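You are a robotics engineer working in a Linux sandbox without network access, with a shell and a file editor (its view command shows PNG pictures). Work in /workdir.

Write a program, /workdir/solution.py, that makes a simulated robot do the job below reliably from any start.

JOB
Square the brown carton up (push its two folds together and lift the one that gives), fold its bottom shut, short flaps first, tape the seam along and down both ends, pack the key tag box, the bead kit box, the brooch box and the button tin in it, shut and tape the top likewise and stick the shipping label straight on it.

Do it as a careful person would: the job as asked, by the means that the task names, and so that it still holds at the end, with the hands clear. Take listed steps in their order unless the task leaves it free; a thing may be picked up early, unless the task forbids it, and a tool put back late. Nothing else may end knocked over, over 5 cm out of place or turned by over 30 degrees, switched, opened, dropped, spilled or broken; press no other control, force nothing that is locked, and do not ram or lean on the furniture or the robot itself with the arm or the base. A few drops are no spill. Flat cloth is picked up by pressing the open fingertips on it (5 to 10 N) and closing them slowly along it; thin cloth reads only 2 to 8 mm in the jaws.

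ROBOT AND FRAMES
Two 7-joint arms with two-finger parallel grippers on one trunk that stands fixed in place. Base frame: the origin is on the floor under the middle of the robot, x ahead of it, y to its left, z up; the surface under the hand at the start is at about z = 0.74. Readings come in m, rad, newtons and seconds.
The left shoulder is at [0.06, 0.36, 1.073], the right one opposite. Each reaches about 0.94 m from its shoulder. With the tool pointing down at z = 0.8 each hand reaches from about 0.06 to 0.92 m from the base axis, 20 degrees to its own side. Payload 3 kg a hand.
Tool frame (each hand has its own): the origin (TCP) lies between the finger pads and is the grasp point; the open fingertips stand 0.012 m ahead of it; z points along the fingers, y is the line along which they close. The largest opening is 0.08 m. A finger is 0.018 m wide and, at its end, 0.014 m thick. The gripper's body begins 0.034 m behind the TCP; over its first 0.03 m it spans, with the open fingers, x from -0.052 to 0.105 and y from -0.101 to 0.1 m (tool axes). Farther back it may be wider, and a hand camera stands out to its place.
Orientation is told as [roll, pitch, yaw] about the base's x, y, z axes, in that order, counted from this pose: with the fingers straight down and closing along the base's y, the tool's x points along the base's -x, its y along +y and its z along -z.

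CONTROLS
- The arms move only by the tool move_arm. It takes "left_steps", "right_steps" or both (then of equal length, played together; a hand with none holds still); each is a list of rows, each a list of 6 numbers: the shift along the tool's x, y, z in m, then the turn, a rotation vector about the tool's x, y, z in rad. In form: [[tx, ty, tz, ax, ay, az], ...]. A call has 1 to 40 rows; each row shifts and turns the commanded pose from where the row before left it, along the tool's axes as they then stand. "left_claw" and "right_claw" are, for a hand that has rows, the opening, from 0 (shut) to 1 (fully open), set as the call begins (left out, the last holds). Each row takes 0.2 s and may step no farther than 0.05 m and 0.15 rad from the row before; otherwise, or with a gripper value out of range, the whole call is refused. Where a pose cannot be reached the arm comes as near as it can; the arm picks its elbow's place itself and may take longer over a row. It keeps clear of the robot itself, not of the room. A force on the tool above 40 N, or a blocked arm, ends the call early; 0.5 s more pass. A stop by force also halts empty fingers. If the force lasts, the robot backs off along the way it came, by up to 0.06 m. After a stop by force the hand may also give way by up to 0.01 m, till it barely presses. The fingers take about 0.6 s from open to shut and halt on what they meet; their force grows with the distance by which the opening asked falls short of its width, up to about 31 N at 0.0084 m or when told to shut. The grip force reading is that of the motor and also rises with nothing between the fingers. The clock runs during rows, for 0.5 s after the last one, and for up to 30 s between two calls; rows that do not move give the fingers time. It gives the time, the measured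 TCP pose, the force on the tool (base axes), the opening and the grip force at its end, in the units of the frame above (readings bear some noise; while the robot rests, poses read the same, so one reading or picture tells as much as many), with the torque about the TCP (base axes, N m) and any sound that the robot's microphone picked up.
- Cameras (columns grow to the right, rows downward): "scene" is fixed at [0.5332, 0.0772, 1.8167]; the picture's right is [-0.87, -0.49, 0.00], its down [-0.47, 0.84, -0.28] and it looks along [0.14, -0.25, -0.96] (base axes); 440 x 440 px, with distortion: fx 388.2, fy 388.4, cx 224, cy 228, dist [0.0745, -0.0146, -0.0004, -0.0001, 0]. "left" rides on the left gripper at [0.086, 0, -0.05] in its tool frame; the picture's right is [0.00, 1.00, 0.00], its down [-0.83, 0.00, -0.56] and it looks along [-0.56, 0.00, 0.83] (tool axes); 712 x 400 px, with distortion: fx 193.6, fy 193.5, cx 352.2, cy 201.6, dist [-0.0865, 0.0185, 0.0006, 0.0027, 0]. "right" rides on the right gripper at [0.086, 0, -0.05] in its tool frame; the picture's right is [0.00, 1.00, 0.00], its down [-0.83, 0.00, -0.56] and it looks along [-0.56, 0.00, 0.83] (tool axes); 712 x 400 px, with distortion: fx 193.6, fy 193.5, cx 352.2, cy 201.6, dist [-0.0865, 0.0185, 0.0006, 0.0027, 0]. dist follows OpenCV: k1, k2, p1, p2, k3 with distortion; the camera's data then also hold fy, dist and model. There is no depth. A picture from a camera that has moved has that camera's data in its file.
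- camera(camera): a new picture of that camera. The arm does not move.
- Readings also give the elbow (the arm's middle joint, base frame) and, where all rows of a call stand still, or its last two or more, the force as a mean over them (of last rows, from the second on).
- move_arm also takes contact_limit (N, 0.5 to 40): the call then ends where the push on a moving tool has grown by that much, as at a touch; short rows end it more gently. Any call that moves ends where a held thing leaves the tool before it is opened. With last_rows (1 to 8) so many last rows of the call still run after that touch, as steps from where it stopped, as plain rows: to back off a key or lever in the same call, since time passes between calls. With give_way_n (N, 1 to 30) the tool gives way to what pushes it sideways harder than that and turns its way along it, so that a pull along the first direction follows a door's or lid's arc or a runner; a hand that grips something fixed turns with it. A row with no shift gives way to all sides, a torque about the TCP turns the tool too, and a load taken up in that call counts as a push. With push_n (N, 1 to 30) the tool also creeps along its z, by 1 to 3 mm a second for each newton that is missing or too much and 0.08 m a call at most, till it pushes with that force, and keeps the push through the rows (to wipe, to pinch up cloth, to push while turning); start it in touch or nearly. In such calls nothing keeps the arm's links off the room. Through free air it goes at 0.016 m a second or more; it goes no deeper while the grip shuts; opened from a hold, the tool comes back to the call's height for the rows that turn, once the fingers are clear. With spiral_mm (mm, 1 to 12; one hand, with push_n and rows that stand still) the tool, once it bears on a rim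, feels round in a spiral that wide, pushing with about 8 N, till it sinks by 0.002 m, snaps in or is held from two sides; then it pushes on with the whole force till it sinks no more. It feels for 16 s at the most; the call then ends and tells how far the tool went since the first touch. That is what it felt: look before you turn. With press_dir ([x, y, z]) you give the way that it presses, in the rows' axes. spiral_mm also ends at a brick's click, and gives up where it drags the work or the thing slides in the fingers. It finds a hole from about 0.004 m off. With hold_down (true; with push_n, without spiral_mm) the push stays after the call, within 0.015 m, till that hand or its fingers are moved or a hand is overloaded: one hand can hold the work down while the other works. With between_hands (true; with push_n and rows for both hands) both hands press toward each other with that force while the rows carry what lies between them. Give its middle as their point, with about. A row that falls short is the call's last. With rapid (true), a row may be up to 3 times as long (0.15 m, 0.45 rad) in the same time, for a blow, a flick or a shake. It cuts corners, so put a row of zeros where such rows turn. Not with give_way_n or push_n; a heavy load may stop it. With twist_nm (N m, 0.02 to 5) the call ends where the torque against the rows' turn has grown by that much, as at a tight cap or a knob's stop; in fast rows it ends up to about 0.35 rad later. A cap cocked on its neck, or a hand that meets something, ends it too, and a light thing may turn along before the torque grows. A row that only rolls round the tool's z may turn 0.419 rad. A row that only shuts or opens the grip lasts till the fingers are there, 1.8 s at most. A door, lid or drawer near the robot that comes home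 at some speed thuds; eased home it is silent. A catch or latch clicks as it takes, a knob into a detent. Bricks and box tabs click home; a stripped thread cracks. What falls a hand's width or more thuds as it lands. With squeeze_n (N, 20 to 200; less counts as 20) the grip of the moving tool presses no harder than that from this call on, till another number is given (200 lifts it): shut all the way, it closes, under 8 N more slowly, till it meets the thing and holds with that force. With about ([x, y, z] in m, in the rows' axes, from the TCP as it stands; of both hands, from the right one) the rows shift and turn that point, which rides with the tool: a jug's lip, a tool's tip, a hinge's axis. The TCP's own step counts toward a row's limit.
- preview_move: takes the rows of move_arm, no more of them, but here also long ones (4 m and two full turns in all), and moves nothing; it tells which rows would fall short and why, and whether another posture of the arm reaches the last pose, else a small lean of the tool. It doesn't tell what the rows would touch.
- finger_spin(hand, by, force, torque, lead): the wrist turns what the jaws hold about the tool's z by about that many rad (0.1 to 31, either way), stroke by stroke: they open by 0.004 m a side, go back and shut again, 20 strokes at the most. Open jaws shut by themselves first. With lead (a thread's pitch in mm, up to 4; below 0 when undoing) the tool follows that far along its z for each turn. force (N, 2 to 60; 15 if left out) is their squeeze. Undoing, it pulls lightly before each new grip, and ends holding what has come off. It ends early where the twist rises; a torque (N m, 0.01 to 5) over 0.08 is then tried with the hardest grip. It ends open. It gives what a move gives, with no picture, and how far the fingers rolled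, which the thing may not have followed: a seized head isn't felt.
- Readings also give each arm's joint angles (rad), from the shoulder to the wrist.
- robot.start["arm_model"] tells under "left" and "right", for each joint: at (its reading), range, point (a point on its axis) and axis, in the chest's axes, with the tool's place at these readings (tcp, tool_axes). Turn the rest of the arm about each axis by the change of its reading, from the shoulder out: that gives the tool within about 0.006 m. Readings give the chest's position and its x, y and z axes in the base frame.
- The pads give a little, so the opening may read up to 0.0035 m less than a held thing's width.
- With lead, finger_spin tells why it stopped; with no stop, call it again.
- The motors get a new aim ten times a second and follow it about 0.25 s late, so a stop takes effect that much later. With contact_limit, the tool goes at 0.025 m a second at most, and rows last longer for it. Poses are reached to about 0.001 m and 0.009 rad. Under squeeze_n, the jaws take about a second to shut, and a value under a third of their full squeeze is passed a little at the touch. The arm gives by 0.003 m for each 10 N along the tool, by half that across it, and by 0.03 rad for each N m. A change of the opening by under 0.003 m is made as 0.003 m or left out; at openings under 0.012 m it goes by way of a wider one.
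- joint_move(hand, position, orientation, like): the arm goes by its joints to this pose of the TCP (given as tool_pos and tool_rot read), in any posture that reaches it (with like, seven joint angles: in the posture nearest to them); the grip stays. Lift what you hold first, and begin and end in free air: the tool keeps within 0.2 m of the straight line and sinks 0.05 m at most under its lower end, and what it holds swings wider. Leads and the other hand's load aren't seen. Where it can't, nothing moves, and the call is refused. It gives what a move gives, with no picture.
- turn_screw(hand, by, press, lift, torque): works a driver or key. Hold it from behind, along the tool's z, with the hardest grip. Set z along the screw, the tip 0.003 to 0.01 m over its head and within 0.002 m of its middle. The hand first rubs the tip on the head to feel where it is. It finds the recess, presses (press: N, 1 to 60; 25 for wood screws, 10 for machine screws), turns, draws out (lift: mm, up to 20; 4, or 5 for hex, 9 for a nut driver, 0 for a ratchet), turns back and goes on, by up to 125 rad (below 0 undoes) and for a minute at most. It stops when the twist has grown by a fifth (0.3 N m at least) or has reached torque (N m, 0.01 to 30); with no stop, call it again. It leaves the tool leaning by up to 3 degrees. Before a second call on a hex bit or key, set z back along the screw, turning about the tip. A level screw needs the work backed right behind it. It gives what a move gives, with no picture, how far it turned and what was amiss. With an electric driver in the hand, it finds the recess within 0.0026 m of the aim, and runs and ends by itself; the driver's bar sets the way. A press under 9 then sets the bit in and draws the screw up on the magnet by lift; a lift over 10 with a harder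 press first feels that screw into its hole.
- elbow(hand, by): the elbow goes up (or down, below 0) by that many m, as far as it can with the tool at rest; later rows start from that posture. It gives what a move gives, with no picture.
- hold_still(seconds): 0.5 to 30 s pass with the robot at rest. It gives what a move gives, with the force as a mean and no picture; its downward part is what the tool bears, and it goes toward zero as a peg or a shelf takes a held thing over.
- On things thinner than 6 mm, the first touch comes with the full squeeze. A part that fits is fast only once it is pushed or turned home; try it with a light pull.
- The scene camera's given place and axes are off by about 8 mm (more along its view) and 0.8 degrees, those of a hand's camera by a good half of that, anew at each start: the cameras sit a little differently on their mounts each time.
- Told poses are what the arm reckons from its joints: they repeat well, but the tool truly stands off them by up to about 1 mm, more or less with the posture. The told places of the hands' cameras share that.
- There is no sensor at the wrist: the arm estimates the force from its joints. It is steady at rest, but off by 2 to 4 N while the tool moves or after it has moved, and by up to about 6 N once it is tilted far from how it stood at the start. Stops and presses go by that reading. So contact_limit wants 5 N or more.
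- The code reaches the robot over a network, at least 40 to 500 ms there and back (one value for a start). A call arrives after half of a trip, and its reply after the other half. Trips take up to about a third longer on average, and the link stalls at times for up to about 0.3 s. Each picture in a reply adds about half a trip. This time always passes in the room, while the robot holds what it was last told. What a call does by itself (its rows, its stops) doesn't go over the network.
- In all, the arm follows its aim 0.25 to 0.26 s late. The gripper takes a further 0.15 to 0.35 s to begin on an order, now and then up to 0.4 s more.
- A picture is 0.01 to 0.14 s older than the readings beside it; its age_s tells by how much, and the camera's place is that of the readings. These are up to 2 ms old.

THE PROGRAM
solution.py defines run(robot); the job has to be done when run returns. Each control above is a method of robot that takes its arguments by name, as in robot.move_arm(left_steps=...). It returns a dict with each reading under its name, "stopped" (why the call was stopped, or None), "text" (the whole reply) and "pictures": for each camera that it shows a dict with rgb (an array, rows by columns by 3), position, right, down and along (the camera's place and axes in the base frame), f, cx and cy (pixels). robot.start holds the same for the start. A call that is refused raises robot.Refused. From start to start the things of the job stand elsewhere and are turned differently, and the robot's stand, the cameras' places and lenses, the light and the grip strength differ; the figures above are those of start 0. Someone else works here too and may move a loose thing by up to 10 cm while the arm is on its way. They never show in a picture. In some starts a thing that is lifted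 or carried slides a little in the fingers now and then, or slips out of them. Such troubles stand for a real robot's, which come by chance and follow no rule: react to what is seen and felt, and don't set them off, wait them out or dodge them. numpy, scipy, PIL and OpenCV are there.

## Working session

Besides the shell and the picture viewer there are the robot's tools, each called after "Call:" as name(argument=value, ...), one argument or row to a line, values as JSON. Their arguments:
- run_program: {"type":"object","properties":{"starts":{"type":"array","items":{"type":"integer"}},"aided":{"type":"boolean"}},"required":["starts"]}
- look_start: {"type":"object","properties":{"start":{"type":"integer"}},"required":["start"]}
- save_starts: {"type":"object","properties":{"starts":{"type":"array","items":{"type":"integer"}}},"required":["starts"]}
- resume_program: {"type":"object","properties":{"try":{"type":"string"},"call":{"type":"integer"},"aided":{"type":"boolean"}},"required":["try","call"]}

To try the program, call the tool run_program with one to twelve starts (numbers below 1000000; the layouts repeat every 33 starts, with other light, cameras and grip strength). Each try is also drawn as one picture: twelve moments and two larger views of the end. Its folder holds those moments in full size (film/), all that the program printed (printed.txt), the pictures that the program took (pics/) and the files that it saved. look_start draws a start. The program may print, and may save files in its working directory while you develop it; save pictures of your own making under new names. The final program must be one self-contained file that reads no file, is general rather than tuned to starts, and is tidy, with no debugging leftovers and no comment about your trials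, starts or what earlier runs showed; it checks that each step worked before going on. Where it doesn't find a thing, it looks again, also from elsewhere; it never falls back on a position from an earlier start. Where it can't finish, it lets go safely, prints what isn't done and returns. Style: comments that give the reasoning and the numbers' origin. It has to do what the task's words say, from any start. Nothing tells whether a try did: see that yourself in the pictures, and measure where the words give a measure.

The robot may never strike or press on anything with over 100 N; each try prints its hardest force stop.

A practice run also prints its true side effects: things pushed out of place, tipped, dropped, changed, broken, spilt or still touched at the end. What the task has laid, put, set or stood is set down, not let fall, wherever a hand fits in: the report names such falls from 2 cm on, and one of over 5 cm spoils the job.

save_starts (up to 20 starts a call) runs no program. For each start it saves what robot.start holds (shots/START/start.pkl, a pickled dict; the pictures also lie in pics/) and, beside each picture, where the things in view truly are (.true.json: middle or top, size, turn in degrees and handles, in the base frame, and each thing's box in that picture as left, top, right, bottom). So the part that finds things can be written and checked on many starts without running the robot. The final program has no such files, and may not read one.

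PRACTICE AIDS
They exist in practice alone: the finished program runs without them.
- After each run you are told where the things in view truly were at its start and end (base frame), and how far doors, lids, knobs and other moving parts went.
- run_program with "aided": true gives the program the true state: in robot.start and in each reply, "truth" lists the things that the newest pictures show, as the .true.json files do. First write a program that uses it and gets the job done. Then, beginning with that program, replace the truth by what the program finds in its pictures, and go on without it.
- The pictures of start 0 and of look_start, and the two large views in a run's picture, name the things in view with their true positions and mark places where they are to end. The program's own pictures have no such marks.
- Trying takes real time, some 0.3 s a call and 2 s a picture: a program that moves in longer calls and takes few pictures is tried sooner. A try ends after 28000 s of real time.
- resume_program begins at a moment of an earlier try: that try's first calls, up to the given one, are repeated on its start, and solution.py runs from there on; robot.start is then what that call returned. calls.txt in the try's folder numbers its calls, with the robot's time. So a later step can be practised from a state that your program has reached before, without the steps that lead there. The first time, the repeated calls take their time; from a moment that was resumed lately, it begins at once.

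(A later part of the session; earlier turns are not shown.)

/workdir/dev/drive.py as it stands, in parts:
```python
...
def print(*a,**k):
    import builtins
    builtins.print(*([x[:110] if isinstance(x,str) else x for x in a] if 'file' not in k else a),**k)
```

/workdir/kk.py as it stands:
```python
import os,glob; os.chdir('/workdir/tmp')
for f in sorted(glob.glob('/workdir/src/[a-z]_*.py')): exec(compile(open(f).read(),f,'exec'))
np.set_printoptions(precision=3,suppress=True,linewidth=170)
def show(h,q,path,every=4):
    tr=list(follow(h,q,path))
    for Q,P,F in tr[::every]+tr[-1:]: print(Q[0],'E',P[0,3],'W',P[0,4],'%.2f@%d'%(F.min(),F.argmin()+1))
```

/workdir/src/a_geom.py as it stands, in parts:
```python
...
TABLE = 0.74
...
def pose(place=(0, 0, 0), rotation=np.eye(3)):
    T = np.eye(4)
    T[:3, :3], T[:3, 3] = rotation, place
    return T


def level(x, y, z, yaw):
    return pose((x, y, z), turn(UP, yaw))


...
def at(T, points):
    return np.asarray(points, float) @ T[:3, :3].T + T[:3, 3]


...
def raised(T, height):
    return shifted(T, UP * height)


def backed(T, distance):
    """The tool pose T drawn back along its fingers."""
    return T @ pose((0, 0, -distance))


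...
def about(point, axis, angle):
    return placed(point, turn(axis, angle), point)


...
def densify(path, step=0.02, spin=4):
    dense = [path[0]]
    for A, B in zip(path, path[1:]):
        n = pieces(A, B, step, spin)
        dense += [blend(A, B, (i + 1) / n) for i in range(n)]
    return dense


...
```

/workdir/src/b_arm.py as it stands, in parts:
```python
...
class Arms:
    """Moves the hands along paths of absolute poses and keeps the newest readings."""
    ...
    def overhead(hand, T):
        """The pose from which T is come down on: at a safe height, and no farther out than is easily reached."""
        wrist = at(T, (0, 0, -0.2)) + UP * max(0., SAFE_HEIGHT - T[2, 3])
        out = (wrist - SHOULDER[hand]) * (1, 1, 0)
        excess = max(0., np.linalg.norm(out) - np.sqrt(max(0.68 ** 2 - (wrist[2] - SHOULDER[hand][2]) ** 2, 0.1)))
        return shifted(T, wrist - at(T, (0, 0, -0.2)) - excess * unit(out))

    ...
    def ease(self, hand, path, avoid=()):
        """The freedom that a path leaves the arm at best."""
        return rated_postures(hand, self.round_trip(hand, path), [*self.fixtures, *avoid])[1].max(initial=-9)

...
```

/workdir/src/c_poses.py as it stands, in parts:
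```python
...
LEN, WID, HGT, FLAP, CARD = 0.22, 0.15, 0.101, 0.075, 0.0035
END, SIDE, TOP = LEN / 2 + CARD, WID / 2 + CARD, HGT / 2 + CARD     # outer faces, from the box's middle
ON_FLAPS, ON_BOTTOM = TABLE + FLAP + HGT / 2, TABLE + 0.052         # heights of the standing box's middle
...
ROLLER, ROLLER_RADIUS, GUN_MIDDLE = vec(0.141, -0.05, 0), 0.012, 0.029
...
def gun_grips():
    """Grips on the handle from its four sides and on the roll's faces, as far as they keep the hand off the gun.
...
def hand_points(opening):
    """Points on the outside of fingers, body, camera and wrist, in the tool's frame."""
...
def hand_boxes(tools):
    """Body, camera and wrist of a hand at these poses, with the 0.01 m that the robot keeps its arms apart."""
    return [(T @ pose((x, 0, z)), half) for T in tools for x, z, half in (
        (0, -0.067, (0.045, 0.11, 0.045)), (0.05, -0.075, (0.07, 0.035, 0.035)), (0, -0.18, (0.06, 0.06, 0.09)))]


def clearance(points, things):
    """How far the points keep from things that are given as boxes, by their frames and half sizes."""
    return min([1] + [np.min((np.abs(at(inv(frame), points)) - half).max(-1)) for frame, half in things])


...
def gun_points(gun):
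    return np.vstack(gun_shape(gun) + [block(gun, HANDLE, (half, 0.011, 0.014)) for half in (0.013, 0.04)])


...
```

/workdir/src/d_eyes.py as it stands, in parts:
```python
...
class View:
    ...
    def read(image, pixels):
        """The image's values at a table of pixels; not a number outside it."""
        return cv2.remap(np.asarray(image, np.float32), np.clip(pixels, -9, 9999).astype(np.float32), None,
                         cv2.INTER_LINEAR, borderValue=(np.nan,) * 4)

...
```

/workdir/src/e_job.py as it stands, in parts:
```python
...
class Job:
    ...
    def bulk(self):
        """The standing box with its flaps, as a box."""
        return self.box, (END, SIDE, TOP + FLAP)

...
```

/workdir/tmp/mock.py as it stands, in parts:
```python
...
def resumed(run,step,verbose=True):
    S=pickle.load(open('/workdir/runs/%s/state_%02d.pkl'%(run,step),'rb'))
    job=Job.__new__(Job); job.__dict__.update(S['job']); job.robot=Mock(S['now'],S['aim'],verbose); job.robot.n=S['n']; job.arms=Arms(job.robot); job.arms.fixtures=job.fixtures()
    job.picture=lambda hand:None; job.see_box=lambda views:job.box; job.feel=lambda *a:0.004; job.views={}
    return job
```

```bash
cd /workdir; cat src/c_poses.py
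```

```text
# ---------------------------------------------------------------- the things, and how the hands meet them
# The flat carton's frame lies on the table under its middle: x runs from the fold that gives when it
# is lifted to the other fold, y toward the top flaps. The box's frame lies in its middle: x runs
# along the seam toward the right hand, z toward the flaps that are up. Sizes are the things' own.

LEN, WID, HGT, FLAP, CARD = 0.22, 0.15, 0.101, 0.075, 0.0035
END, SIDE, TOP = LEN / 2 + CARD, WID / 2 + CARD, HGT / 2 + CARD     # outer faces, from the box's middle
ON_FLAPS, ON_BOTTOM = TABLE + FLAP + HGT / 2, TABLE + 0.052         # heights of the standing box's middle
FLAPS = {'right': (1, 0), 'left': (-1, 0), 'far': (0, 1), 'near': (0, -1)}      # outward, in the box's frame
WORK_YAW, TAPE_YAW, LABEL_YAW = -87, -53, -38       # headings of the seam at which the arms have most freedom
# Each of the goods has its colour and its half sizes; the fingers close along its y.
GOODS = {'bead kit box': ('purple', vec(0.0425, 0.024, 0.017)), 'brooch box': ('pink', vec(0.025, 0.03, 0.016)),
         'key tag box': ('green', vec(0.045, 0.0225, 0.014)), 'button tin': ('yellow', vec(0.0255, 0.0255, 0.014))}
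LABEL, LABEL_HEIGHT = vec(0.057, 0.038), TABLE + 0.075      # its half sizes, and where it lies on the feeder
LABEL_GOAL, SLANTS = pose((0, -0.033, TOP)), (0, -12, 12, -25)      # on one long flap, as the leaflet shows it
SPIN_RANGE, DRAG_RANGE = (-124, -30), (-105, -45)      # headings that the line between the hands may have
DRAG_REACH = 0.125                      # half of the distance at which upright hands leave each other room
TIP = vec(-0.009, 0, 0.012)             # the fingertips' edge on the side away from the camera
FINGERTIP = vec(0, 0, 0.012)
OUTWARD = {'left': -1, 'right': 1}      # each hand's side, along the carton's x


def together(stages):
    """Turns a list of poses for both hands into a path for each hand."""
    return {hand: [stage[hand] for stage in stages] for hand in stages[0]}


def rolled(frame, angle):
    return frame @ pose(rotation=turn((1, 0, 0), angle))


def leaning(lean, camera):
    """The fingers down and by `lean` toward the level direction `camera`, on which side the camera is."""
    return axes(vec(*camera, 0) * sind(lean) - UP * cosd(lean), vec(*camera, 0) * cosd(lean) + UP * sind(lean))


def drag_pose(hand, frame, height):
    """Shut fingertips `height` over the flat carton, on their side of the frame."""
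    end = OUTWARD[hand]
    return frame @ placed((end * DRAG_REACH, 0, 2 * CARD + height), leaning(0, (end, 0)), FINGERTIP)


def fold_poses(flat, angle, press, rise=0., down=0.):
    """The hands on the two folds when the tube is open by `angle` and its lower wall rises by `rise`
    toward the left. They press `press` into the folds, and the right hand `down` along its wall."""
    span = LEN + 0.002
    foot = vec(span / 2 - WID / 2 * cosd(min(angle, 90)), 0, CARD)      # keeps the tube's middle in place
    wall = vec(cosd(angle - rise), 0, sind(angle - rise))
    left_fold = foot + span * vec(-cosd(rise), 0, sind(rise))
    right_fold = foot + (WID - down) * wall
    # The left hand leans back before the rising wall, but keeps its camera higher than the goods. In the
    # end the wall lies against the hand's body, 0.043 m beside and 0.057 m behind the fingertips.
    back = np.clip(angle - 50, 0, 20)
    height = 0.018 * sind(back) + np.interp(angle, (45, 70), (0, 0.012))
    slope = cosd(angle) / sind(angle) if angle > 45 else 1.
    body = (height + 0.043 * sind(back) + 0.057 * cosd(back)) * slope - 0.043 * cosd(back) + 0.057 * sind(back)
    left = left_fold + vec(press - CARD * sind(angle) + min(height * slope, body), 0, height - CARD)
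    # The right hand leans over the tube and hooks its fingers round the fold, to push it down as well.
    over = np.interp(angle, (35, 75), (0, 44))
    lap = np.interp(angle, (40, 70), (CARD, 0.009))
    right = right_fold + vec(CARD * sind(angle) - press, 0, 0.6 * CARD * sind(over))
    return {'left': flat @ placed(left, leaning(-back, (-1, 0)), TIP),
            'right': flat @ placed(right, leaning(over, (1, 0)), TIP - (0, 0, lap))}


def clamp_pose(hand, box, along, press, near):
    """A hand with its open fingertips end-on against its end wall, `along` from the middle toward the box's z,
    where its camera is. Set across the wall's width, the four fingertips also hold the tube square. They
    slip if they lean much, so the wrist is only 10 degrees higher and `near` degrees nearer to the robot."""
    end, camera = OUTWARD[hand], box[:3, 2]
    lean = camera @ (10 * UP + near * np.cross(box[:3, 0], UP))
    # At 0.04 m from the middle, the hand's body clears the table while the box lies on its side.
    point = at(box, (end * (END - press + 0.009 * abs(sind(lean))), 0.04, along))
    return placed(point, axes(-end * cosd(lean) * box[:3, 0] - sind(lean) * camera, camera), FINGERTIP)


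def roll_paths(hand, box, goal, along):
    """A hand's ways of clamping the box, taking it up, round its seam by a quarter turn and down to `goal`."""
    high = TABLE + np.hypot(SIDE, HGT / 2 + FLAP) + 0.025
    first, last = raised(box, high - box[2, 3]), raised(goal, high - goal[2, 3])
    way = [box] + [blend(first, last, share) for share in sweep(0, 1, 1 / 9)] + [goal]
    return [[clamp_pose(hand, box, along, -0.025, near)] + [clamp_pose(hand, T, along, 0.006, near) for T in way]
            + [clamp_pose(hand, goal, along, -0.02, near)] for near in (-8, 0, 8)]


def on_flap(flap, angle, radius):
    """The point of the box that lies `radius` from a flap's crease when that is folded in by `angle`."""
    outward = vec(*FLAPS[flap], 0)
    crease = outward * (END - CARD / 2, SIDE - CARD / 2, 0) + UP * HGT / 2
    return crease + radius * (UP * cosd(angle) - outward * sind(angle))


def flap_pose(box, flap, angle, radius=FLAP + 0.0005, beside=0.):
    """The right hand's fingertips on the outside of a flap that is folded by `angle`: `radius` from its crease
    and then `beside` outward. They press down by 0.003 m, which is 8 N and keeps the light box in place."""
    outward = vec(*FLAPS[flap], 0)
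    face = outward * cosd(angle) + UP * sind(angle)
    point = on_flap(flap, angle, radius) + face * CARD / 2 + outward * beside - UP * 0.003
    if outward[0]:
        # Leaning so, the hand with its camera fits between the upright long flaps down to 0.02 m under the rim.
        return box @ placed(point + (0, 0.013, -CARD), leaning(24, (0, 1)), TIP)
    # A lean lifts the camera over the far flap, which is folded first.
    return box @ placed(point, leaning(15 if flap == 'near' else 0, (0, 1)), FINGERTIP)


def brace_pose(box, height):
    """The right hand's open fingertips `height` over the edge of the upright right flap, leaning out of the way."""
    return box @ placed(on_flap('right', 0, FLAP + height), leaning(-22, (1, 0)), FINGERTIP)


def opening_pose(box, angle):
    """The left hand's fingertips as they draw the near flap outward to `angle` (below 0): first by its edge,
    pressing on it, and farther round with their own edge on its inner face."""
    radius = np.interp(angle, (-115, -85, -50, 0), (0.068, 0.07, FLAP - 0.002, FLAP + 0.0005))
    lift = 0.009 * max(0., -cosd(angle) / sind(-angle)) if angle < -90 else 0.
    return box @ placed(on_flap('near', angle, radius) + (-0.062, 0, lift - 0.003), leaning(0, (0, -1)), FINGERTIP)


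def raising_paths(box, rest, yaw):
    """The left hand's ways up with the near flap, from the angle at which that rests, and back. The fingers lean
    so that they can get under it."""
    def outside(angle, radius=0.064):
        return box @ placed(on_flap('near', angle, radius), turn(UP, yaw) @ leaning(-30, (0, -1)), FINGERTIP)
    under = outside(rest - 30, 0.11)
    return ([raised(under, 0.12), under] + [outside(angle) for angle in sweep(rest - 30, 10, 10)],
            [outside(angle) for angle in sweep(10, -40, 10)] + [outside(-40, 0.13)])


def spin_pose(hand, frame, reach):
    """A hand with its open fingers against the wall that lies `reach` to its side of the frame. Only their
    flat sides grip, so the right hand stands upright; the left one leans out, to leave the wrists room."""
    end = OUTWARD[hand]
    lean, roll, depth = (2, 8, 0.022) if hand == 'right' else (-25, 0, 0.03)
    return frame @ placed((end * reach, 0, TOP - depth), turn((1, 0, 0), roll) @ leaning(lean, (end, 0)), TIP)


def hold_pose(box, height):
    """The left hand with one finger on each long flap, leaning away from where the gun comes."""
    return box @ placed((-0.09, 0, TOP + height), leaning(45, (1, 0)), TIP)


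# The gun's frame lies in its middle: x from the handle to the roller, z up while it lies on the table.
# It is taken next to the roll, where the roller has the least leverage on the grip.
GUN_GRIP = pose((-0.04, -0.0165, 0), leaning(28, (1, 0)))
ROLLER, ROLLER_RADIUS, GUN_MIDDLE = vec(0.141, -0.05, 0), 0.012, 0.029
ROLL, ROLL_RADIUS, HANDLE = vec(0.038, 0.007, 0), 0.055, vec(-0.0865, -0.0165, 0)


def gun_pose(box, x, z, lean):
    """The gun with its roller's rim x beyond the box's end and z over its top, and its handle `lean` ahead."""
    rotation = axes((0, -1, 0), (sind(lean), 0, -cosd(lean)))
    return box @ placed((END + ROLLER_RADIUS + x, 0, TOP + ROLLER_RADIUS + z), rotation, ROLLER)


def gun_grips():
    """Grips on the handle from its four sides and on the roll's faces, as far as they keep the hand off the gun.
    The plate on the gun's underside reaches back to x = -0.042, and only fingers from above pass beside it."""
    grips = [rolled(pose((x, HANDLE[1], 0)), side) @ pose(0.003 * UP, leaning(lean, (1, 0)))
             for x, side in ((-0.045, 0), (-0.07, 0), (-0.07, 90), (-0.07, 180), (-0.07, 270))
             for lean in (-20, 0, 28, 50)]
    rims = [level(*ROLL, way) for way in range(0, 360, 20)]
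    grips += [rim @ pose((-0.036, 0, 0), axes((1, 0, 0), (0, 1, 0))) for rim in rims]
    return [grip for plain in grips for grip in (plain, plain @ level(0, 0, 0, 180))
            if clearance(gun_points(np.eye(4)), hand_boxes([grip])) > -0.005]


def laying_poses(home, spare):
    """The gun flat at home, or tipped up from there round the roll's rim and round the roller, for a hand that holds
    it from another side: tipped by less than 65 degrees, it sinks flat. One that lies upside down is first stood on
    its edge at the spare place, or at least brought there."""
    tipped = [frame @ about(ROLLER, (0, 1, 0), pitch) @ about((0, -0.06 * np.sign(roll), -GUN_MIDDLE), (1, 0, 0), roll)
              for frame, roll in ((home, -40), (home, -52), (home, 40), (home, 52), (spare, -85)) for pitch in (0, 15, 30)]
    return [home, rolled(spare, 180)] + [raised(gun, TABLE - gun_points(gun)[:, 2].min()) for gun in tipped]


def tape_way(box):
    """The gun's way: down beside the end wall, up it, round the corner without touching it, along the seam
    to beyond its middle, and up till the tape parts. The leans keep the roll off the box and the table."""
    return [gun_pose(box, *stage) for stage in (
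        (0.04, 0.07, -56), (0.012, -0.064, -56), (0.006, -0.012, -56), (0, 0.01, -35), (-0.024, 0.008, -10),
        (-0.14, 0, -10), (-0.095, 0.11, -20))]


def packing_pose(box, y, height):
    """Where one of the goods lies across the box, with its middle at that y and that height over the table."""
    return box @ level(0, y, TABLE + height - box[2, 3], 90)


def pinch_pose(frame, x, z, pitch, slant):
    """Shut fingertips, one over the other, at x and z of a label's frame (x runs toward the end that isn't held).
    Their pads slope down by `pitch`. Turning them in their own plane, by `slant`, doesn't bend the label."""
    ahead = vec(cosd(pitch), 0, -sind(pitch)) * cosd(slant) + (0, sind(slant), 0)
    return frame @ placed((x, 0, z), axes(ahead, (0, 1, 0)), FINGERTIP)


def peel_path(label, slant):
    """The lower finger goes under the end that the feeder holds out, and lifts it. The fingers shut at the fifth
    pose, where their pads line up with the place at which the label bends, 0.038 m from its end. Then it is drawn
    up. The pitch lets the hand's body clear the table."""
    return [pinch_pose(label, x, z, 42, slant) for x, z in (
        (-0.09, 0.13), (-0.09, 0.05), (-0.06, 0.013), (-0.038, 0.01), (-0.034, 0.015), (-0.02, 0.06), (-0.02, 0.14))]


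def lay_path(goal, slant):
    """The label hangs at 50 degrees. Its free end is set down first, and the rest follows on an arc round it.
    The last two poses take the fingers away."""
    arc = [(LABEL[0] - 0.096 * cosd(angle), 0.096 * sind(angle), 42) for angle in (50, 42, 34, 26)]
    path = [pinch_pose(goal, *stage, slant)
            for stage in arc + [(-0.034, 0.028, 48), (-0.036, 0.019, 55), (-0.07, 0.02, 55), (-0.15, 0.1, 55)]]
    return [raised(path[0], 0.06), raised(path[0], 0.01)] + path


def rub_pose(frame, x, z):
    """The right hand's open fingertips across a label that lies at that frame, leaning away from the left hand."""
    return frame @ placed((x, 0, z), leaning(-20, (1, 0)), (0.009, 0, 0.012))


def grasp_pose(half, spin, offset, depth, lean=0., tilt=0.):
    """The left hand on one of the goods, in its frame: `offset` from its middle toward the camera, with the
    fingertips `depth` under its top."""
    rotation = turn((1, 0, 0), tilt) @ leaning(lean, (-1, 0))
    return level(0, 0, 0, spin) @ pose((-offset, 0, half[2] + FINGERTIP[2] - depth), rotation)


def raking_path(top, lean, camera, way):
    """Fingertips that come down on a thing's top and draw it along by `way`. A hand that leans by 40 degrees
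    reaches 0.13 m farther than an upright one."""
    touch = placed(top, leaning(lean, camera), TIP)
    return [shifted(touch, 0.06 * UP + way / 2), raised(touch, 0.02), raised(touch, 0.005), shifted(touch, way)]


def view_pose(target, azimuth, distance=0.42, lean=20):
    """A hand whose camera looks at the target from that far, toward `azimuth`. The target is 12 degrees over
    the picture's middle, where the fingers don't hide it."""
    ahead = vec(cosd(azimuth), sind(azimuth), 0)
    eye = target - distance * (ahead * sind(lean + 22) - UP * cosd(lean + 22))
    return placed(eye, leaning(-lean, -ahead[:2]), (0.086, 0, -0.05))


def hand_points(opening):
    """Points on the outside of fingers, body, camera and wrist, in the tool's frame."""
    fingers = [(x, side * (opening / 2 + y), z) for x in (-0.01, 0.01) for side in (-1, 1)
               for y, z in ((0, 0.012), (0.014, 0.012), (0.02, -0.01), (0.026, -0.03))]
    body = [(x, y, z) for x, z in ((-0.032, -0.034), (0.032, -0.034), (-0.032, -0.1), (0.032, -0.1))
            for y in sweep(-0.1, 0.1, 0.025)]
    camera = [(x, y, z) for x, z in ((-0.052, -0.045), (0.065, -0.056), (0.101, -0.056), (0.11, -0.075))
              for y in (-0.025, 0, 0.025)]
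    wrist = [(0.05 * cosd(a), 0.05 * sind(a), z) for a in range(0, 360, 45) for z in (-0.13, -0.19, -0.25)]
    return np.array(fingers + body + camera + wrist)


def hand_boxes(tools):
    """Body, camera and wrist of a hand at these poses, with the 0.01 m that the robot keeps its arms apart."""
    return [(T @ pose((x, 0, z)), half) for T in tools for x, z, half in (
        (0, -0.067, (0.045, 0.11, 0.045)), (0.05, -0.075, (0.07, 0.035, 0.035)), (0, -0.18, (0.06, 0.06, 0.09)))]


def clearance(points, things):
    """How far the points keep from things that are given as boxes, by their frames and half sizes."""
    return min([1] + [np.min((np.abs(at(inv(frame), points)) - half).max(-1)) for frame, half in things])


def work_points():
    """Points of hands and carton where they come near the table, for work at the origin."""
    flat, upright, low = (level(0, 0, z, WORK_YAW) for z in (TABLE, ON_FLAPS, ON_BOTTOM))
    lying = rolled(raised(flat, SIDE), 90)
    tools = [T for angle in (0, 45, 90) for T in fold_poses(flat, angle, -0.012).values()]
    for hand in HANDS:
        tools += [clamp_pose(hand, box, along, press, 0) for press in (-0.025, 0.006) for box, along in
                  ((lying, 0.035), (lying, -0.02), (rolled(upright, 180), -0.02), (low, 0.035))]
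        tools += [spin_pose(hand, level(0, 0, ON_BOTTOM, yaw), END + 0.025) for yaw in sweep(*SPIN_RANGE, 15)]
    return np.vstack([at(T, hand_points(0.04)) for T in tools] + [flat_points(flat)]
                     + [drum(flat, 0, np.hypot(END, SIDE) + 0.01, 0.001)])


def gun_points(gun):
    return np.vstack(gun_shape(gun) + [block(gun, HANDLE, (half, 0.011, 0.014)) for half in (0.013, 0.04)])


def flat_points(flat):
    return at(flat, [(x, y, 0.005) for x in sweep(-0.187, 0.187, 0.04) for y in sweep(-0.126, 0.126, 0.04)])
```

```bash
cd /workdir; cat src/b_arm.py; cat tmp/mock.py | head -80
```

```text
# ---------------------------------------------------------------- the arms
# The rows of move_arm are followed by the least joint motion, so where the joints end up depends on
# the posture that a path is begun in. Paths are therefore rehearsed on this model of the arm (link
# lengths and ranges as in robot.start["arm_model"], the ranges less 0.035 rad that the arm keeps off).

HANDS = ('left', 'right')
DOWN = np.diag([-1., 1., -1.])          # the tool's axes at orientation [0, 0, 0]
JOINT_LOW = vec(-2.862, -1.728, -2.862, 0.105, -2.862, -0.576, -3.648)
JOINT_HIGH = vec(2.862, 1.728, 2.862, 3.037, 2.862, 3.124, 2.077)
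SHOULDER = {'left': vec(0.06, 0.36, 1.073), 'right': vec(0.06, -0.36, 1.073)}
MIRROR = {'left': vec(-1, 1, -1, 1, -1, 1, -1), 'right': np.ones(7)}
LINKS = np.array([(0, 0, 0), (0, 0, 0), (0, 0, 0.316), (0.0825, 0, 0), (-0.0825, 0, 0.384), (0, 0, 0),
                  (-0.088, 0, 0.107)])
FLANGE = 0.1                            # from the last joint to the TCP
SAFE_HEIGHT = 1.1                       # a hand is clear of all that stands on the table from here up


def spins(k, angles):
    """Rotations about the coordinate axis k by an array of angles in rad."""
    i, j = (k + 1) % 3, (k + 2) % 3
    R = np.zeros(np.shape(angles) + (3, 3))
    R[..., k, k] = 1
    R[..., i, i] = R[..., j, j] = np.cos(angles)
    R[..., j, i] = np.sin(angles)
    R[..., i, j] = -np.sin(angles)
    return R


def chain(hand, Q):
    """For postures Q (n x 7): the tool's axes and place, and each joint's place and axis."""
    R, p = np.eye(3)[None], np.tile(SHOULDER[hand], (len(Q), 1))
    places, directions = [], []
    for i in range(7):
        k = 1 if i % 2 else 2
        p = p + R @ LINKS[i]
        R = R @ spins(k, Q[:, i] * MIRROR[hand][i])
        places.append(p)
        directions.append(R[:, :, k] * MIRROR[hand][i])
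    return R, p + R[:, :, 2] * FLANGE, np.stack(places, 1), np.stack(directions, 1)


def postures(hand, T, samples=48):
    """Postures that reach T: the last joint is sampled and the other six follow in closed form."""
    q7 = np.tile(np.linspace(JOINT_LOW[6], JOINT_HIGH[6], samples), 2)
    branch = np.repeat([1., -1.], samples)
    R6 = T[:3, :3] @ spins(2, -q7 * MIRROR[hand][6])
    reach = SHOULDER[hand] - T[:3, 3] + R6 @ (LINKS[6] + UP * FLANGE)
    upper, fore = LINKS[2] + LINKS[3], LINKS[4]
    a, b = np.linalg.norm(upper), np.linalg.norm(fore)
    with np.errstate(invalid='ignore'):
        q4 = (np.pi - np.arccos((a * a + b * b - (reach * reach).sum(1)) / (2 * a * b))
              + np.arctan2(upper[0], upper[2]) + np.arctan2(-fore[0], fore[2]))
        v4 = spins(1, -q4) @ -upper - fore
        v6 = np.einsum('nji,nj->ni', R6, reach)
        q6 = np.arctan2(-v6[:, 0], v6[:, 2]) + branch * np.arccos(v4[:, 2] / np.hypot(v6[:, 0], v6[:, 2]))
    q6 = wrap(q6 - 1.3, 2 * np.pi) + 1.3
    u = np.einsum('nij,nj->ni', spins(1, q6), v6)
    q5 = wrap(np.arctan2(v4[:, 1], v4[:, 0]) - np.arctan2(u[:, 1], u[:, 0]), 2 * np.pi)
    S = R6 @ spins(1, -q6) @ spins(2, -q5) @ spins(1, -q4)
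    Q = np.vstack([np.c_[np.arctan2(s * S[:, 1, 2], s * S[:, 0, 2]), s * np.arccos(np.clip(S[:, 2, 2], -1, 1)),
                         np.arctan2(s * S[:, 2, 1], -s * S[:, 2, 0]), q4, q5, q6, q7 * MIRROR[hand][6]]
                   for s in (1, -1)]) * MIRROR[hand]
    return Q[np.isfinite(Q).all(1)]


def freedom(hand, Q, avoid=()):
    """What is left of each range, in rad, and of the room round elbow and forearm (0.2 m count as 1 rad): the
    room to the trunk, to the table and to the boxes in `avoid`, each given by its frame and half sizes."""
    left = np.minimum(Q - JOINT_LOW, JOINT_HIGH - Q)
    left[:, 3] = np.minimum(left[:, 3], Q[:, 3] - 0.6)      # the arm is straight at 0.47 rad
    _, _, places, directions = chain(hand, Q)
    elbow, wrist = places[:, 3], places[:, 4]
    # The forearm is 0.05 m thick round these points; toward the wrist it is cranked to the inner side.
    forearm = np.array([wrist + MIRROR[hand][0] * (aside * directions[:, 5] - back * directions[:, 4])
                        for back, aside in ((0, -0.02), (0, 0.08), (0.1, 0.07), (0.2, 0.04))])
    room = [np.hypot(*elbow[:, :2].T) - 0.2, elbow[:, 2] - 0.88, np.hypot(*wrist[:, :2].T) - 0.25,
            forearm[..., 2].min(0) - TABLE - 0.05]
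    room += [np.linalg.norm(np.maximum(np.abs(at(inv(frame), forearm)) - half, 0), axis=2).min(0) - 0.05
             for frame, half in avoid]
    return np.c_[left, 5 * np.transpose(room)]


def follow(hand, Q, path, avoid=()):
    """Yields postures, joint places and freedoms along the path as the arm would go it from each of Q."""
    Q = np.array(Q, float).reshape(-1, 7)
    for T in densify(path):
        before = Q
        for _ in range(2):
            R, p, places, directions = chain(hand, Q)
            D = T[:3, :3] @ R.transpose(0, 2, 1)
            error = np.c_[T[:3, 3] - p, 0.15 * (D[:, 2, 1] - D[:, 1, 2]), 0.15 * (D[:, 0, 2] - D[:, 2, 0]),
                          0.15 * (D[:, 1, 0] - D[:, 0, 1])]
            J = np.concatenate([np.cross(directions, p[:, None] - places), 0.3 * directions], 2)
            Q = Q + (J @ np.linalg.solve(J.transpose(0, 2, 1) @ J + 2.5e-5 * np.eye(6), error[..., None]))[..., 0]
        # Near a singular posture the joints race or the tool falls behind; both count as lost freedom.
        yield Q, places, np.c_[freedom(hand, Q, avoid), 2 * (0.5 - np.abs(Q - before).max(1)),
                               1 - 250 * np.linalg.norm(error, axis=1)]


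def rehearse(hand, Q, path, avoid=()):
    """The least freedom along the path for each starting posture; below 0 the path is not followed."""
    return np.min([free.min(1) for _, _, free in follow(hand, Q, path, avoid)], 0)


def rated_postures(hand, path, avoid=()):
    """The postures that the path can be begun in, and the least freedom that it leaves each of them."""
    Q = postures(hand, path[0])
    Q = Q[freedom(hand, Q).min(1) > -0.1]
    if not len(Q):
        return Q, np.zeros(0)
    least = rehearse(hand, Q, path, avoid)
    # The arm won't keep to the rehearsal exactly, so the postures nearby must not do much worse.
    return Q, np.minimum(least, np.where(np.abs(Q[:, None] - Q).max(2) < 0.3, least + 0.4, 9).min(1))


class Arms:
    """Moves the hands along paths of absolute poses and keeps the newest readings."""

    def __init__(self, robot):
        self.robot, self.now, self.fixtures, self.sounds = robot, robot.start, [], ''
        self.aim = {hand: self.measured(hand) for hand in HANDS}

    def measured(self, hand):
        tilt = Rotation.from_euler('xyz', self.now[hand + '_tool_rot']).as_matrix()
        return pose(self.now[hand + '_tool_pos'], tilt @ DOWN)

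    def force(self, hand):
        return np.array(self.now[hand + '_contact_force'])

    def width(self, hand):
        return self.now[hand + '_width']

    def holds(self, hand):
        return self.now[hand + '_gripper_force'] > 10 and self.width(hand) > 0.015

    def joints(self, hand):
        return np.array(self.now[hand + '_joint angles'])

    def move(self, paths, step=0.04, spin=7, opening=None, dwell=0, **options):
        """Takes each hand of `paths` through its poses, in step with the other, in rows of at most `step`
        and `spin`. Returns whether a touch that was asked for ended the move."""
        paths = {hand: [path] if isinstance(path, np.ndarray) else path for hand, path in paths.items()}
        dense = {hand: [self.aim[hand]] for hand in paths}
        for goals in zip(*paths.values()):
            n = max(pieces(dense[hand][-1], goal, step, spin) for hand, goal in zip(paths, goals))
            for hand, goal in zip(paths, goals):
                begin = dense[hand][-1]
                dense[hand] += [blend(begin, goal, (i + 1) / n) for i in range(n)]
        dense = {hand: path + [path[-1]] * dwell for hand, path in dense.items()}
        claws = {hand + '_claw': float(np.clip(gap / 0.08, 0, 1)) for hand, gap in (opening or {}).items()}
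        for first in range(0, len(next(iter(dense.values()))) - 1, 40):
            part = {hand: path[first:first + 41] for hand, path in dense.items()}
            steps = {hand + '_steps': [self.row(A, B) for A, B in zip(path, path[1:])] for hand, path in part.items()}
            self.now = self.robot.move_arm(**steps, **claws, **options)
            claws = {}
            if self.arrive({hand: path[-1] for hand, path in part.items()}, 'contact_limit' in options):
                return True
        return False

    def arrive(self, goals, touch=False):
        """Takes note of how a move ended. Gives whether it was by a touch, and raises what else has stopped it."""
        stopped = self.now['stopped']
        # The arm gives 0.3 mm a newton; what lies beyond twice that was not reached.
        short = [hand for hand, T in goals.items() if angle_between(self.measured(hand), T) > 4
                 or distance(self.measured(hand), T) > 0.006 + np.linalg.norm(self.force(hand)) / 1500]
        self.aim.update({hand: self.measured(hand) if short else T for hand, T in goals.items()})
        self.sounds += ''.join(line for line in self.now['text'].splitlines() if line.startswith('heard'))
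        if stopped:     # a stop also takes the push off a hand that holds still
            self.aim = {hand: self.measured(hand) for hand in HANDS}
        if stopped and 'left the tool' in stopped:
            raise Slipped('what was held has left the hand')
        if stopped and not touch:
            raise Trouble(stopped)
        if short and not stopped:
            raise Hindered('the %s hand fell short' % short[0])
        return bool(stopped)

    @staticmethod
    def row(A, B):
        D = inv(A) @ B
        return [float(v) for v in (*D[:3, 3], *Rotation.from_matrix(D[:3, :3]).as_rotvec())]

    def grip(self, opening, **options):
        self.move({hand: self.aim[hand] for hand in opening}, opening=opening, **options)

    def swing(self, hand, T, posture):
        """Goes to T in the given posture, by the joints."""
        orientation = Rotation.from_matrix(T[:3, :3] @ DOWN).as_euler('xyz')
        try:
            self.now = self.robot.joint_move(hand=hand, position=T[:3, 3].tolist(), orientation=orientation.tolist(),
                                             like=posture.tolist())
        except self.robot.Refused:
            raise Hindered('the %s arm finds no way' % hand)
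        self.arrive({hand: T})

    @staticmethod
    def overhead(hand, T):
        """The pose from which T is come down on: at a safe height, and no farther out than is easily reached."""
        wrist = at(T, (0, 0, -0.2)) + UP * max(0., SAFE_HEIGHT - T[2, 3])
        out = (wrist - SHOULDER[hand]) * (1, 1, 0)
        excess = max(0., np.linalg.norm(out) - np.sqrt(max(0.68 ** 2 - (wrist[2] - SHOULDER[hand][2]) ** 2, 0.1)))
        return shifted(T, wrist - at(T, (0, 0, -0.2)) - excess * unit(out))

    def round_trip(self, hand, path):
        return [self.overhead(hand, path[0]), *path, self.overhead(hand, path[-1])]

    def ease(self, hand, path, avoid=()):
        """The freedom that a path leaves the arm at best."""
        return rated_postures(hand, self.round_trip(hand, path), [*self.fixtures, *avoid])[1].max(initial=-9)

    def easiest(self, hand, paths, avoid=(), enough=9):
        """The number of the first path that leaves the arm enough freedom, or of the one that leaves it most."""
        return int(np.argmax([min(self.ease(hand, path, avoid), enough) for path in paths]))

    def ease_now(self, hand, path, avoid=()):
        """The freedom that a path leaves the arm if it is gone from the present posture."""
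        return rehearse(hand, self.joints(hand), [self.aim[hand]] + path, [*self.fixtures, *avoid])[0]

    def swivel(self, hand, path):
        """Moves the elbow round, while the hand keeps its place, if that makes a hard path easier."""
        turned = self.joints(hand) + np.outer(sweep(-1, 1, 0.1), np.eye(7)[2])
        *_, (Q, _, _) = follow(hand, turned, [self.aim[hand]] * 6)
        least = rehearse(hand, Q, [self.aim[hand]] + path, self.fixtures)
        # A smaller change is safer, and so is a posture whose neighbours do well, too.
        merit = np.minimum(ndimage.minimum_filter1d(least, 3), 0.3) - 0.1 * np.abs(Q - self.joints(hand)).max(1)
        if self.ease_now(hand, path) < min(0.1, merit.max() - 0.05):
            with suppress(Hindered):
                self.swing(hand, self.aim[hand], Q[merit.argmax()])

    def rise(self, hand):
        """Takes a hand up out of the work. If a joint comes to its end on the way, a turn of the hand frees it."""
        with suppress(Hindered):
            self.move({hand: self.overhead(hand, self.aim[hand])})
        if self.aim[hand][2, 3] < SAFE_HEIGHT - 0.04:
            goals = [self.overhead(hand, self.aim[hand] @ pose(rotation=turn(axis, angle)))
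                     for angle in (-20, 20, -40, 40) for axis in np.eye(3)]
            self.move({hand: max(goals, key=lambda goal: self.ease_now(hand, [goal]))})

    def prepare(self, hand, path, avoid=()):
        """Brings a hand over the beginning of a path, in a posture that can go all of it and leave it again.
        The arm keeps its posture unless another one is clearly better, or unless it gets stuck on the way."""
        trip = self.round_trip(hand, path)
        direct = self.ease_now(hand, [self.overhead(hand, self.aim[hand])] + trip, avoid)
        best = -9 if direct > 0.45 else self.ease(hand, path, avoid)
        if direct > best - min(0.15, abs(best) / 4):
            with suppress(Hindered):
                self.move({hand: [self.overhead(hand, self.aim[hand]), trip[0]]})
                return
        Q, merits = rated_postures(hand, trip, [*self.fixtures, *avoid])
        if not len(Q):
            raise Hindered('the %s arm does not reach so far' % hand)
        self.rise(hand)
        for _ in range(3):      # the robot may find no way; then a posture that is almost as good has its turn
            posture = Q[merits.argmax()]
            with suppress(Hindered):
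                return self.swing(hand, trip[0], posture)
            merits = merits - abs(merits.max()) / 2 * (np.abs(Q - posture).max(1) < 1)
        raise Hindered('the %s arm finds no way' % hand)

    def prepare_all(self, paths, middle, avoid=()):
        """Prepares the hands in turn, first the one nearest to the middle, unless the other arm is in its way."""
        order = sorted(paths, key=lambda hand: np.linalg.norm(self.aim[hand][:2, 3] - middle))
        try:
            for hand in order:
                self.prepare(hand, paths[hand], avoid)
        except Hindered:
            for hand in order[::-1]:
                self.prepare(hand, paths[hand], avoid)


exec(open('/workdir/kk.py').read())
import pickle,time,sys,json,copy
class Refused(Exception): pass
def capsules(hand,q):
    R,p,pl,d=chain(hand,np.array(q)[None]); R,p,pl,d=R[0],p[0],pl[0],d[0]; T=pose(p,R); s=MIRROR[hand][0]
    w=pl[4]; cr=lambda back,aside:w+s*(aside*d[5]-back*d[4])
    fl=at(T,(0,0,-0.207))
    return {'upper':(pl[0],pl[2],0.065),'elbow':(pl[3]-0.06*d[3],pl[3]+0.06*d[3],0.06),'fore':(pl[3],cr(0.24,0),0.06),'crank':(cr(0.2,0.04),cr(0.05,0.08),0.035),
      'j6':(cr(0,-0.02),cr(0,0.08),0.05),'l6':(w,fl,0.05),'l7':(at(T,(0,0,-0.24)),at(T,(0,0,-0.13)),0.05),'body':(at(T,(0,-0.07,-0.067)),at(T,(0,0.07,-0.067)),0.04),
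      'cam':(at(T,(-0.03,0,-0.07)),at(T,(0.09,0,-0.075)),0.025),'fing':(at(T,(0,-0.04,0)),at(T,(0,0.04,0)),0.015)}
S_=np.linspace(0,1,9)[:,None]
def gap(ql,qr):
    A,B=capsules('left',ql),capsules('right',qr)
    PA=np.array([a+(b-a)*S_ for a,b,r in A.values()]); PB=np.array([a+(b-a)*S_ for a,b,r in B.values()])
    D=np.linalg.norm(PA[:,None,:,None]-PB[None,:,None,:],axis=-1).min((2,3))-np.array([c[2] for c in A.values()])[:,None]-np.array([c[2] for c in B.values()])
    i,j=np.unravel_index(D.argmin(),D.shape); return D.min(),list(A)[i],list(B)[j]
class Mock:
    Refused=Refused
    def __init__(s,now,aim=None,verbose=True):
        s.q={h:np.array(now[h+'_joint angles']) for h in HANDS}; s.w={h:now[h+'_width'] for h in HANDS}; s.verbose=verbose; s.n=0; s.notes=[]; s.tag=''
        s.T={h:s.fk(h) for h in HANDS}; s.start=s.reply(); s.force={h:0 for h in HANDS}
        if aim:
            for h in HANDS: s.q[h]=list(follow(h,s.q[h],[s.T[h],aim[h],aim[h]]))[-1][0][0]; s.T[h]=aim[h]
            s.start=s.reply()
    def fk(s,h):
        R,p,_,_=chain(h,s.q[h][None]); return pose(p[0],R[0])
    def reply(s):
        r=dict(stopped=None,text='',time_s=0)
        for h in HANDS:
            T=s.T[h]; r.update({h+'_tool_pos':T[:3,3],h+'_tool_rot':Rotation.from_matrix(T[:3,:3]@DOWN).as_euler('xyz'),h+'_contact_force':[0,0,0],h+'_width':s.w[h],h+'_gripper_force':0,h+'_joint angles':s.q[h]})
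        return r
    def move_arm(s,**k):
        s.n+=1; hs=[h for h in HANDS if h+'_steps' in k]; worst=(9,); free={h:(9,0) for h in hs}
        for i in range(len(k[hs[0]+'_steps'])):
            for h in hs:
                row=np.array(k[h+'_steps'][i]); T=s.T[h]@pose(row[:3],Rotation.from_rotvec(row[3:]).as_matrix())
                for Q,_,f in follow(h,s.q[h],[s.T[h],T]):
                    f=f[0,:7]; free[h]=min(free[h],(f.min(),f.argmin()))
                s.q[h]=np.clip(Q[0],JOINT_LOW,JOINT_HIGH); s.T[h]=T
            worst=min(worst,gap(s.q['left'],s.q['right']))
        for h in hs:
            for _ in range(3): Q,_,f=list(follow(h,s.q[h],[s.T[h]]*2))[-1]; s.q[h]=np.clip(Q[0],JOINT_LOW,JOINT_HIGH)
            if distance(s.fk(h),s.T[h])>0.004: free[h]=(-distance(s.fk(h),s.T[h]),9)
            if h+'_claw' in k: s.w[h]=0.08*k[h+'_claw']
        s.note('move',hs,worst,free); return s.reply()
    def note(s,what,hs,worst,free):
        s.notes.append((s.n,s.tag,what,worst,free))
        if s.verbose: print('#%d'%s.n,what,*['%s %s q%s f%.2f(%d)'%(h[0].upper(),np.round(s.T[h][:3,3],3),np.round(s.q[h],2),*free[h]) for h in hs],'gap %.3f %s/%s'%worst)
    def joint_move(s,hand,position,orientation,like):
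        s.n+=1; s.tag=where() if 'where' in globals() else ''; q0=s.q[hand]; s.q[hand]=np.array(like); s.T[hand]=pose(position,Rotation.from_euler('xyz',orientation).as_matrix()@DOWN)
        s.note('joint',[hand],gap(s.q['left'],s.q['right']),{hand:(9,0)}); return s.reply()
    def hold_still(s,seconds): return s.reply()
def resumed(run,step,verbose=True):
    S=pickle.load(open('/workdir/runs/%s/state_%02d.pkl'%(run,step),'rb'))
    job=Job.__new__(Job); job.__dict__.update(S['job']); job.robot=Mock(S['now'],S['aim'],verbose); job.robot.n=S['n']; job.arms=Arms(job.robot); job.arms.fixtures=job.fixtures()
    job.picture=lambda hand:None; job.see_box=lambda views:job.box; job.feel=lambda *a:0.004; job.views={}
    return job
```

```bash
cd /workdir; ls runs | tail -12; cat > tmp/wh3.py <<'EOF'
import os; os.environ['OMP_NUM_THREADS']=os.environ['OPENBLAS_NUM_THREADS']='1'
exec(open('/workdir/tmp/mock.py').read())
def G(x,y,z,*ypr):
    g=pose((x,y,z),Rotation.from_euler('ZYX',ypr,degrees=True).as_matrix()); return raised(g,TABLE-gun_points(g)[:,2].min())
def one(a):
    run,yaw=a
    self=job=resumed(run,5,False); job.box=level(*job.site,ON_FLAPS,-53); job.missed=[]
    spare = level(job.front + 0.2, -0.48, TABLE + GUN_MIDDLE, -90)
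    things = self.leaflet + [(raised(self.box, -FLAP), (END, SIDE, TOP + FLAP)), (pose(), (2, 2, TABLE))]
    def room(tools): return clearance(np.vstack([at(T, hand_points(0.08)) for T in tools]), things)
    gun=G(*spare[:3,3],yaw,-4,177)
    def descent(grip): return hand_boxes(densify([Arms.overhead('right', backed(gun @ grip, 0.08)), backed(gun @ grip, 0.08)]))
    grips = [grip for grip in gun_grips() if clearance(gun_points(gun), descent(grip)) > 0 and room([backed(gun@grip,b) for b in (0,0.06)])>0.003]
    grips=[g for g in grips if self.arms.ease('right',[backed(gun@g,0.08),gun@g],[self.bulk()])>0.1]
    out='yaw %4d grips %d\n'%(yaw,len(grips))
    for roll in (-85,85):
      out+='  roll %3d'%roll
      for sy in range(-180,180,45):
        best=(-9,None)
        for pitch in (0,15,30):
            g=level(*spare[:3,3],sy) @ about(ROLLER, (0, 1, 0), pitch) @ about((0, -0.06 * np.sign(roll), -GUN_MIDDLE), (1, 0, 0), roll)
            laid=raised(g,TABLE-gun_points(g)[:,2].min())
            for grip in grips:
                if (laid@grip)[2,2]>0.12 or room([backed(laid @ grip, back) for back in (0, 0.06)])<0.003: continue
                for height in (max(gun[2, 3], laid[2, 3]) + 0.04, 1.02):
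                    way = [pose((*place[:2, 3], height), T[:3, :3]) for place, T in ((gun, gun), (spare, gun), (spare, laid), (laid, laid))]
                    path = [backed(gun @ grip, 0.08)] + [T @ grip for T in [gun, *way, laid]] + [backed(laid @ grip, 0.06)]
                    free = min(room(densify(path[2:-2])), clearance(np.vstack([gun_points(T) for T in densify(way)]), things))
                    if free>-0.005:
                        e=self.arms.ease('right', path, [self.bulk()])
                        if e>best[0]: best=(e,pitch)
                        break
        out+=' |%4d %5.2f %4s'%(sy,*best)
      out+='\n'
    return out
if __name__=='__main__':
    from multiprocessing import Pool
    for r in Pool(2).imap(one,[(sys.argv[1],y) for y in range(-180,180,45)]): print(r,end='',flush=True)
EOF
cd tmp; time python3 wh3.py 133_start21
```

```text
130_start32
130_start4
131_start31
132_start31
133_start19
133_start21
133_start23
133_start27
133_start28
133_start30
133_start31
133_start9
yaw -180 grips 2
  roll -85 |-180 -0.08   30 |-135  0.27   30 | -90 -0.55   30 | -45  0.14   30 |   0  0.21   30 |  45 -9.00 None |  90 -9.00 None | 135 -9.00 None
  roll  85 |-180 -8.50   30 |-135 -9.00 None | -90 -9.00 None | -45 -9.00 None |   0  0.01   30 |  45 -0.48   30 |  90  0.19   30 | 135  0.55   30
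yaw -135 grips 2
  roll -85 |-180 -0.11   30 |-135  0.26   30 | -90 -0.70   30 | -45  0.12   30 |   0  0.22   30 |  45 -9.00 None |  90 -9.00 None | 135 -9.00 None
  roll  85 |-180 -9.00 None |-135 -9.00 None | -90 -9.00 None | -45 -9.00 None |   0 -9.00 None |  45 -0.92   30 |  90  0.12   30 | 135  0.39   30
yaw  -90 grips 2
  roll -85 |-180 -0.11   30 |-135  0.27   30 | -90 -0.32   30 | -45  0.09   30 |   0  0.15   30 |  45 -9.00 None |  90 -9.00 None | 135 -9.00 None
  roll  85 |-180 -9.00 None |-135 -9.00 None | -90 -9.00 None | -45 -9.00 None |   0 -0.03   30 |  45  0.02   30 |  90  0.15   30 | 135  0.23   30
yaw  -45 grips 3
  roll -85 |-180 -0.05   30 |-135  0.23   30 | -90  0.02   30 | -45  0.12   30 |   0  0.28   30 |  45 -1.15   15 |  90 -9.00 None | 135 -9.00 None
  roll  85 |-180 -9.00 None |-135 -9.00 None | -90 -9.00 None | -45 -0.25   30 |   0  0.38   30 |  45  0.33   30 |  90 -0.45   30 | 135  0.45   30
yaw    0 grips 3
  roll -85 |-180 -0.04   30 |-135 -0.61   30 | -90 -0.24   30 | -45  0.35   30 |   0  0.45   30 |  45 -1.09   15 |  90 -9.00 None | 135 -9.00 None
  roll  85 |-180 -9.00 None |-135 -9.00 None | -90 -9.00 None | -45 -0.25   30 |   0  0.42   30 |  45  0.39   30 |  90 -0.54   30 | 135 -0.28   30
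yaw   45 grips 3
  roll -85 |-180 -0.08   30 |-135  0.27   30 | -90 -0.09   30 | -45  0.58   30 |   0  0.56   30 |  45 -2.43   30 |  90 -9.00 None | 135 -9.00 None
  roll  85 |-180 -4.52   30 |-135 -9.00 None | -90 -9.00 None | -45 -0.25   30 |   0  0.01   30 |  45  0.29   30 |  90  0.35   30 | 135  0.56   30
yaw   90 grips 3
  roll -85 |-180 -0.09   30 |-135  0.28   30 | -90  0.25   30 | -45  0.69   30 |   0  0.25   30 |  45 -7.69   30 |  90 -9.00 None | 135 -9.00 None
  roll  85 |-180 -9.00 None |-135 -9.00 None | -90 -9.00 None | -45 -0.44   30 |   0  0.03   30 |  45  0.14   30 |  90  0.70   30 | 135  0.61   30
yaw  135 grips 2
  roll -85 |-180 -0.09   30 |-135  0.28   30 | -90 -0.45   30 | -45  0.16   30 |   0 -9.00 None |  45 -9.00 None |  90 -9.00 None | 135 -9.00 None
  roll  85 |-180 -8.08   30 |-135 -9.00 None | -90 -9.00 None | -45 -1.15   30 |   0 -0.03   30 |  45 -0.12   30 |  90  0.08   30 | 135  0.65   30
real	0m19.943s
user	0m38.470s
sys	0m0.146s
```

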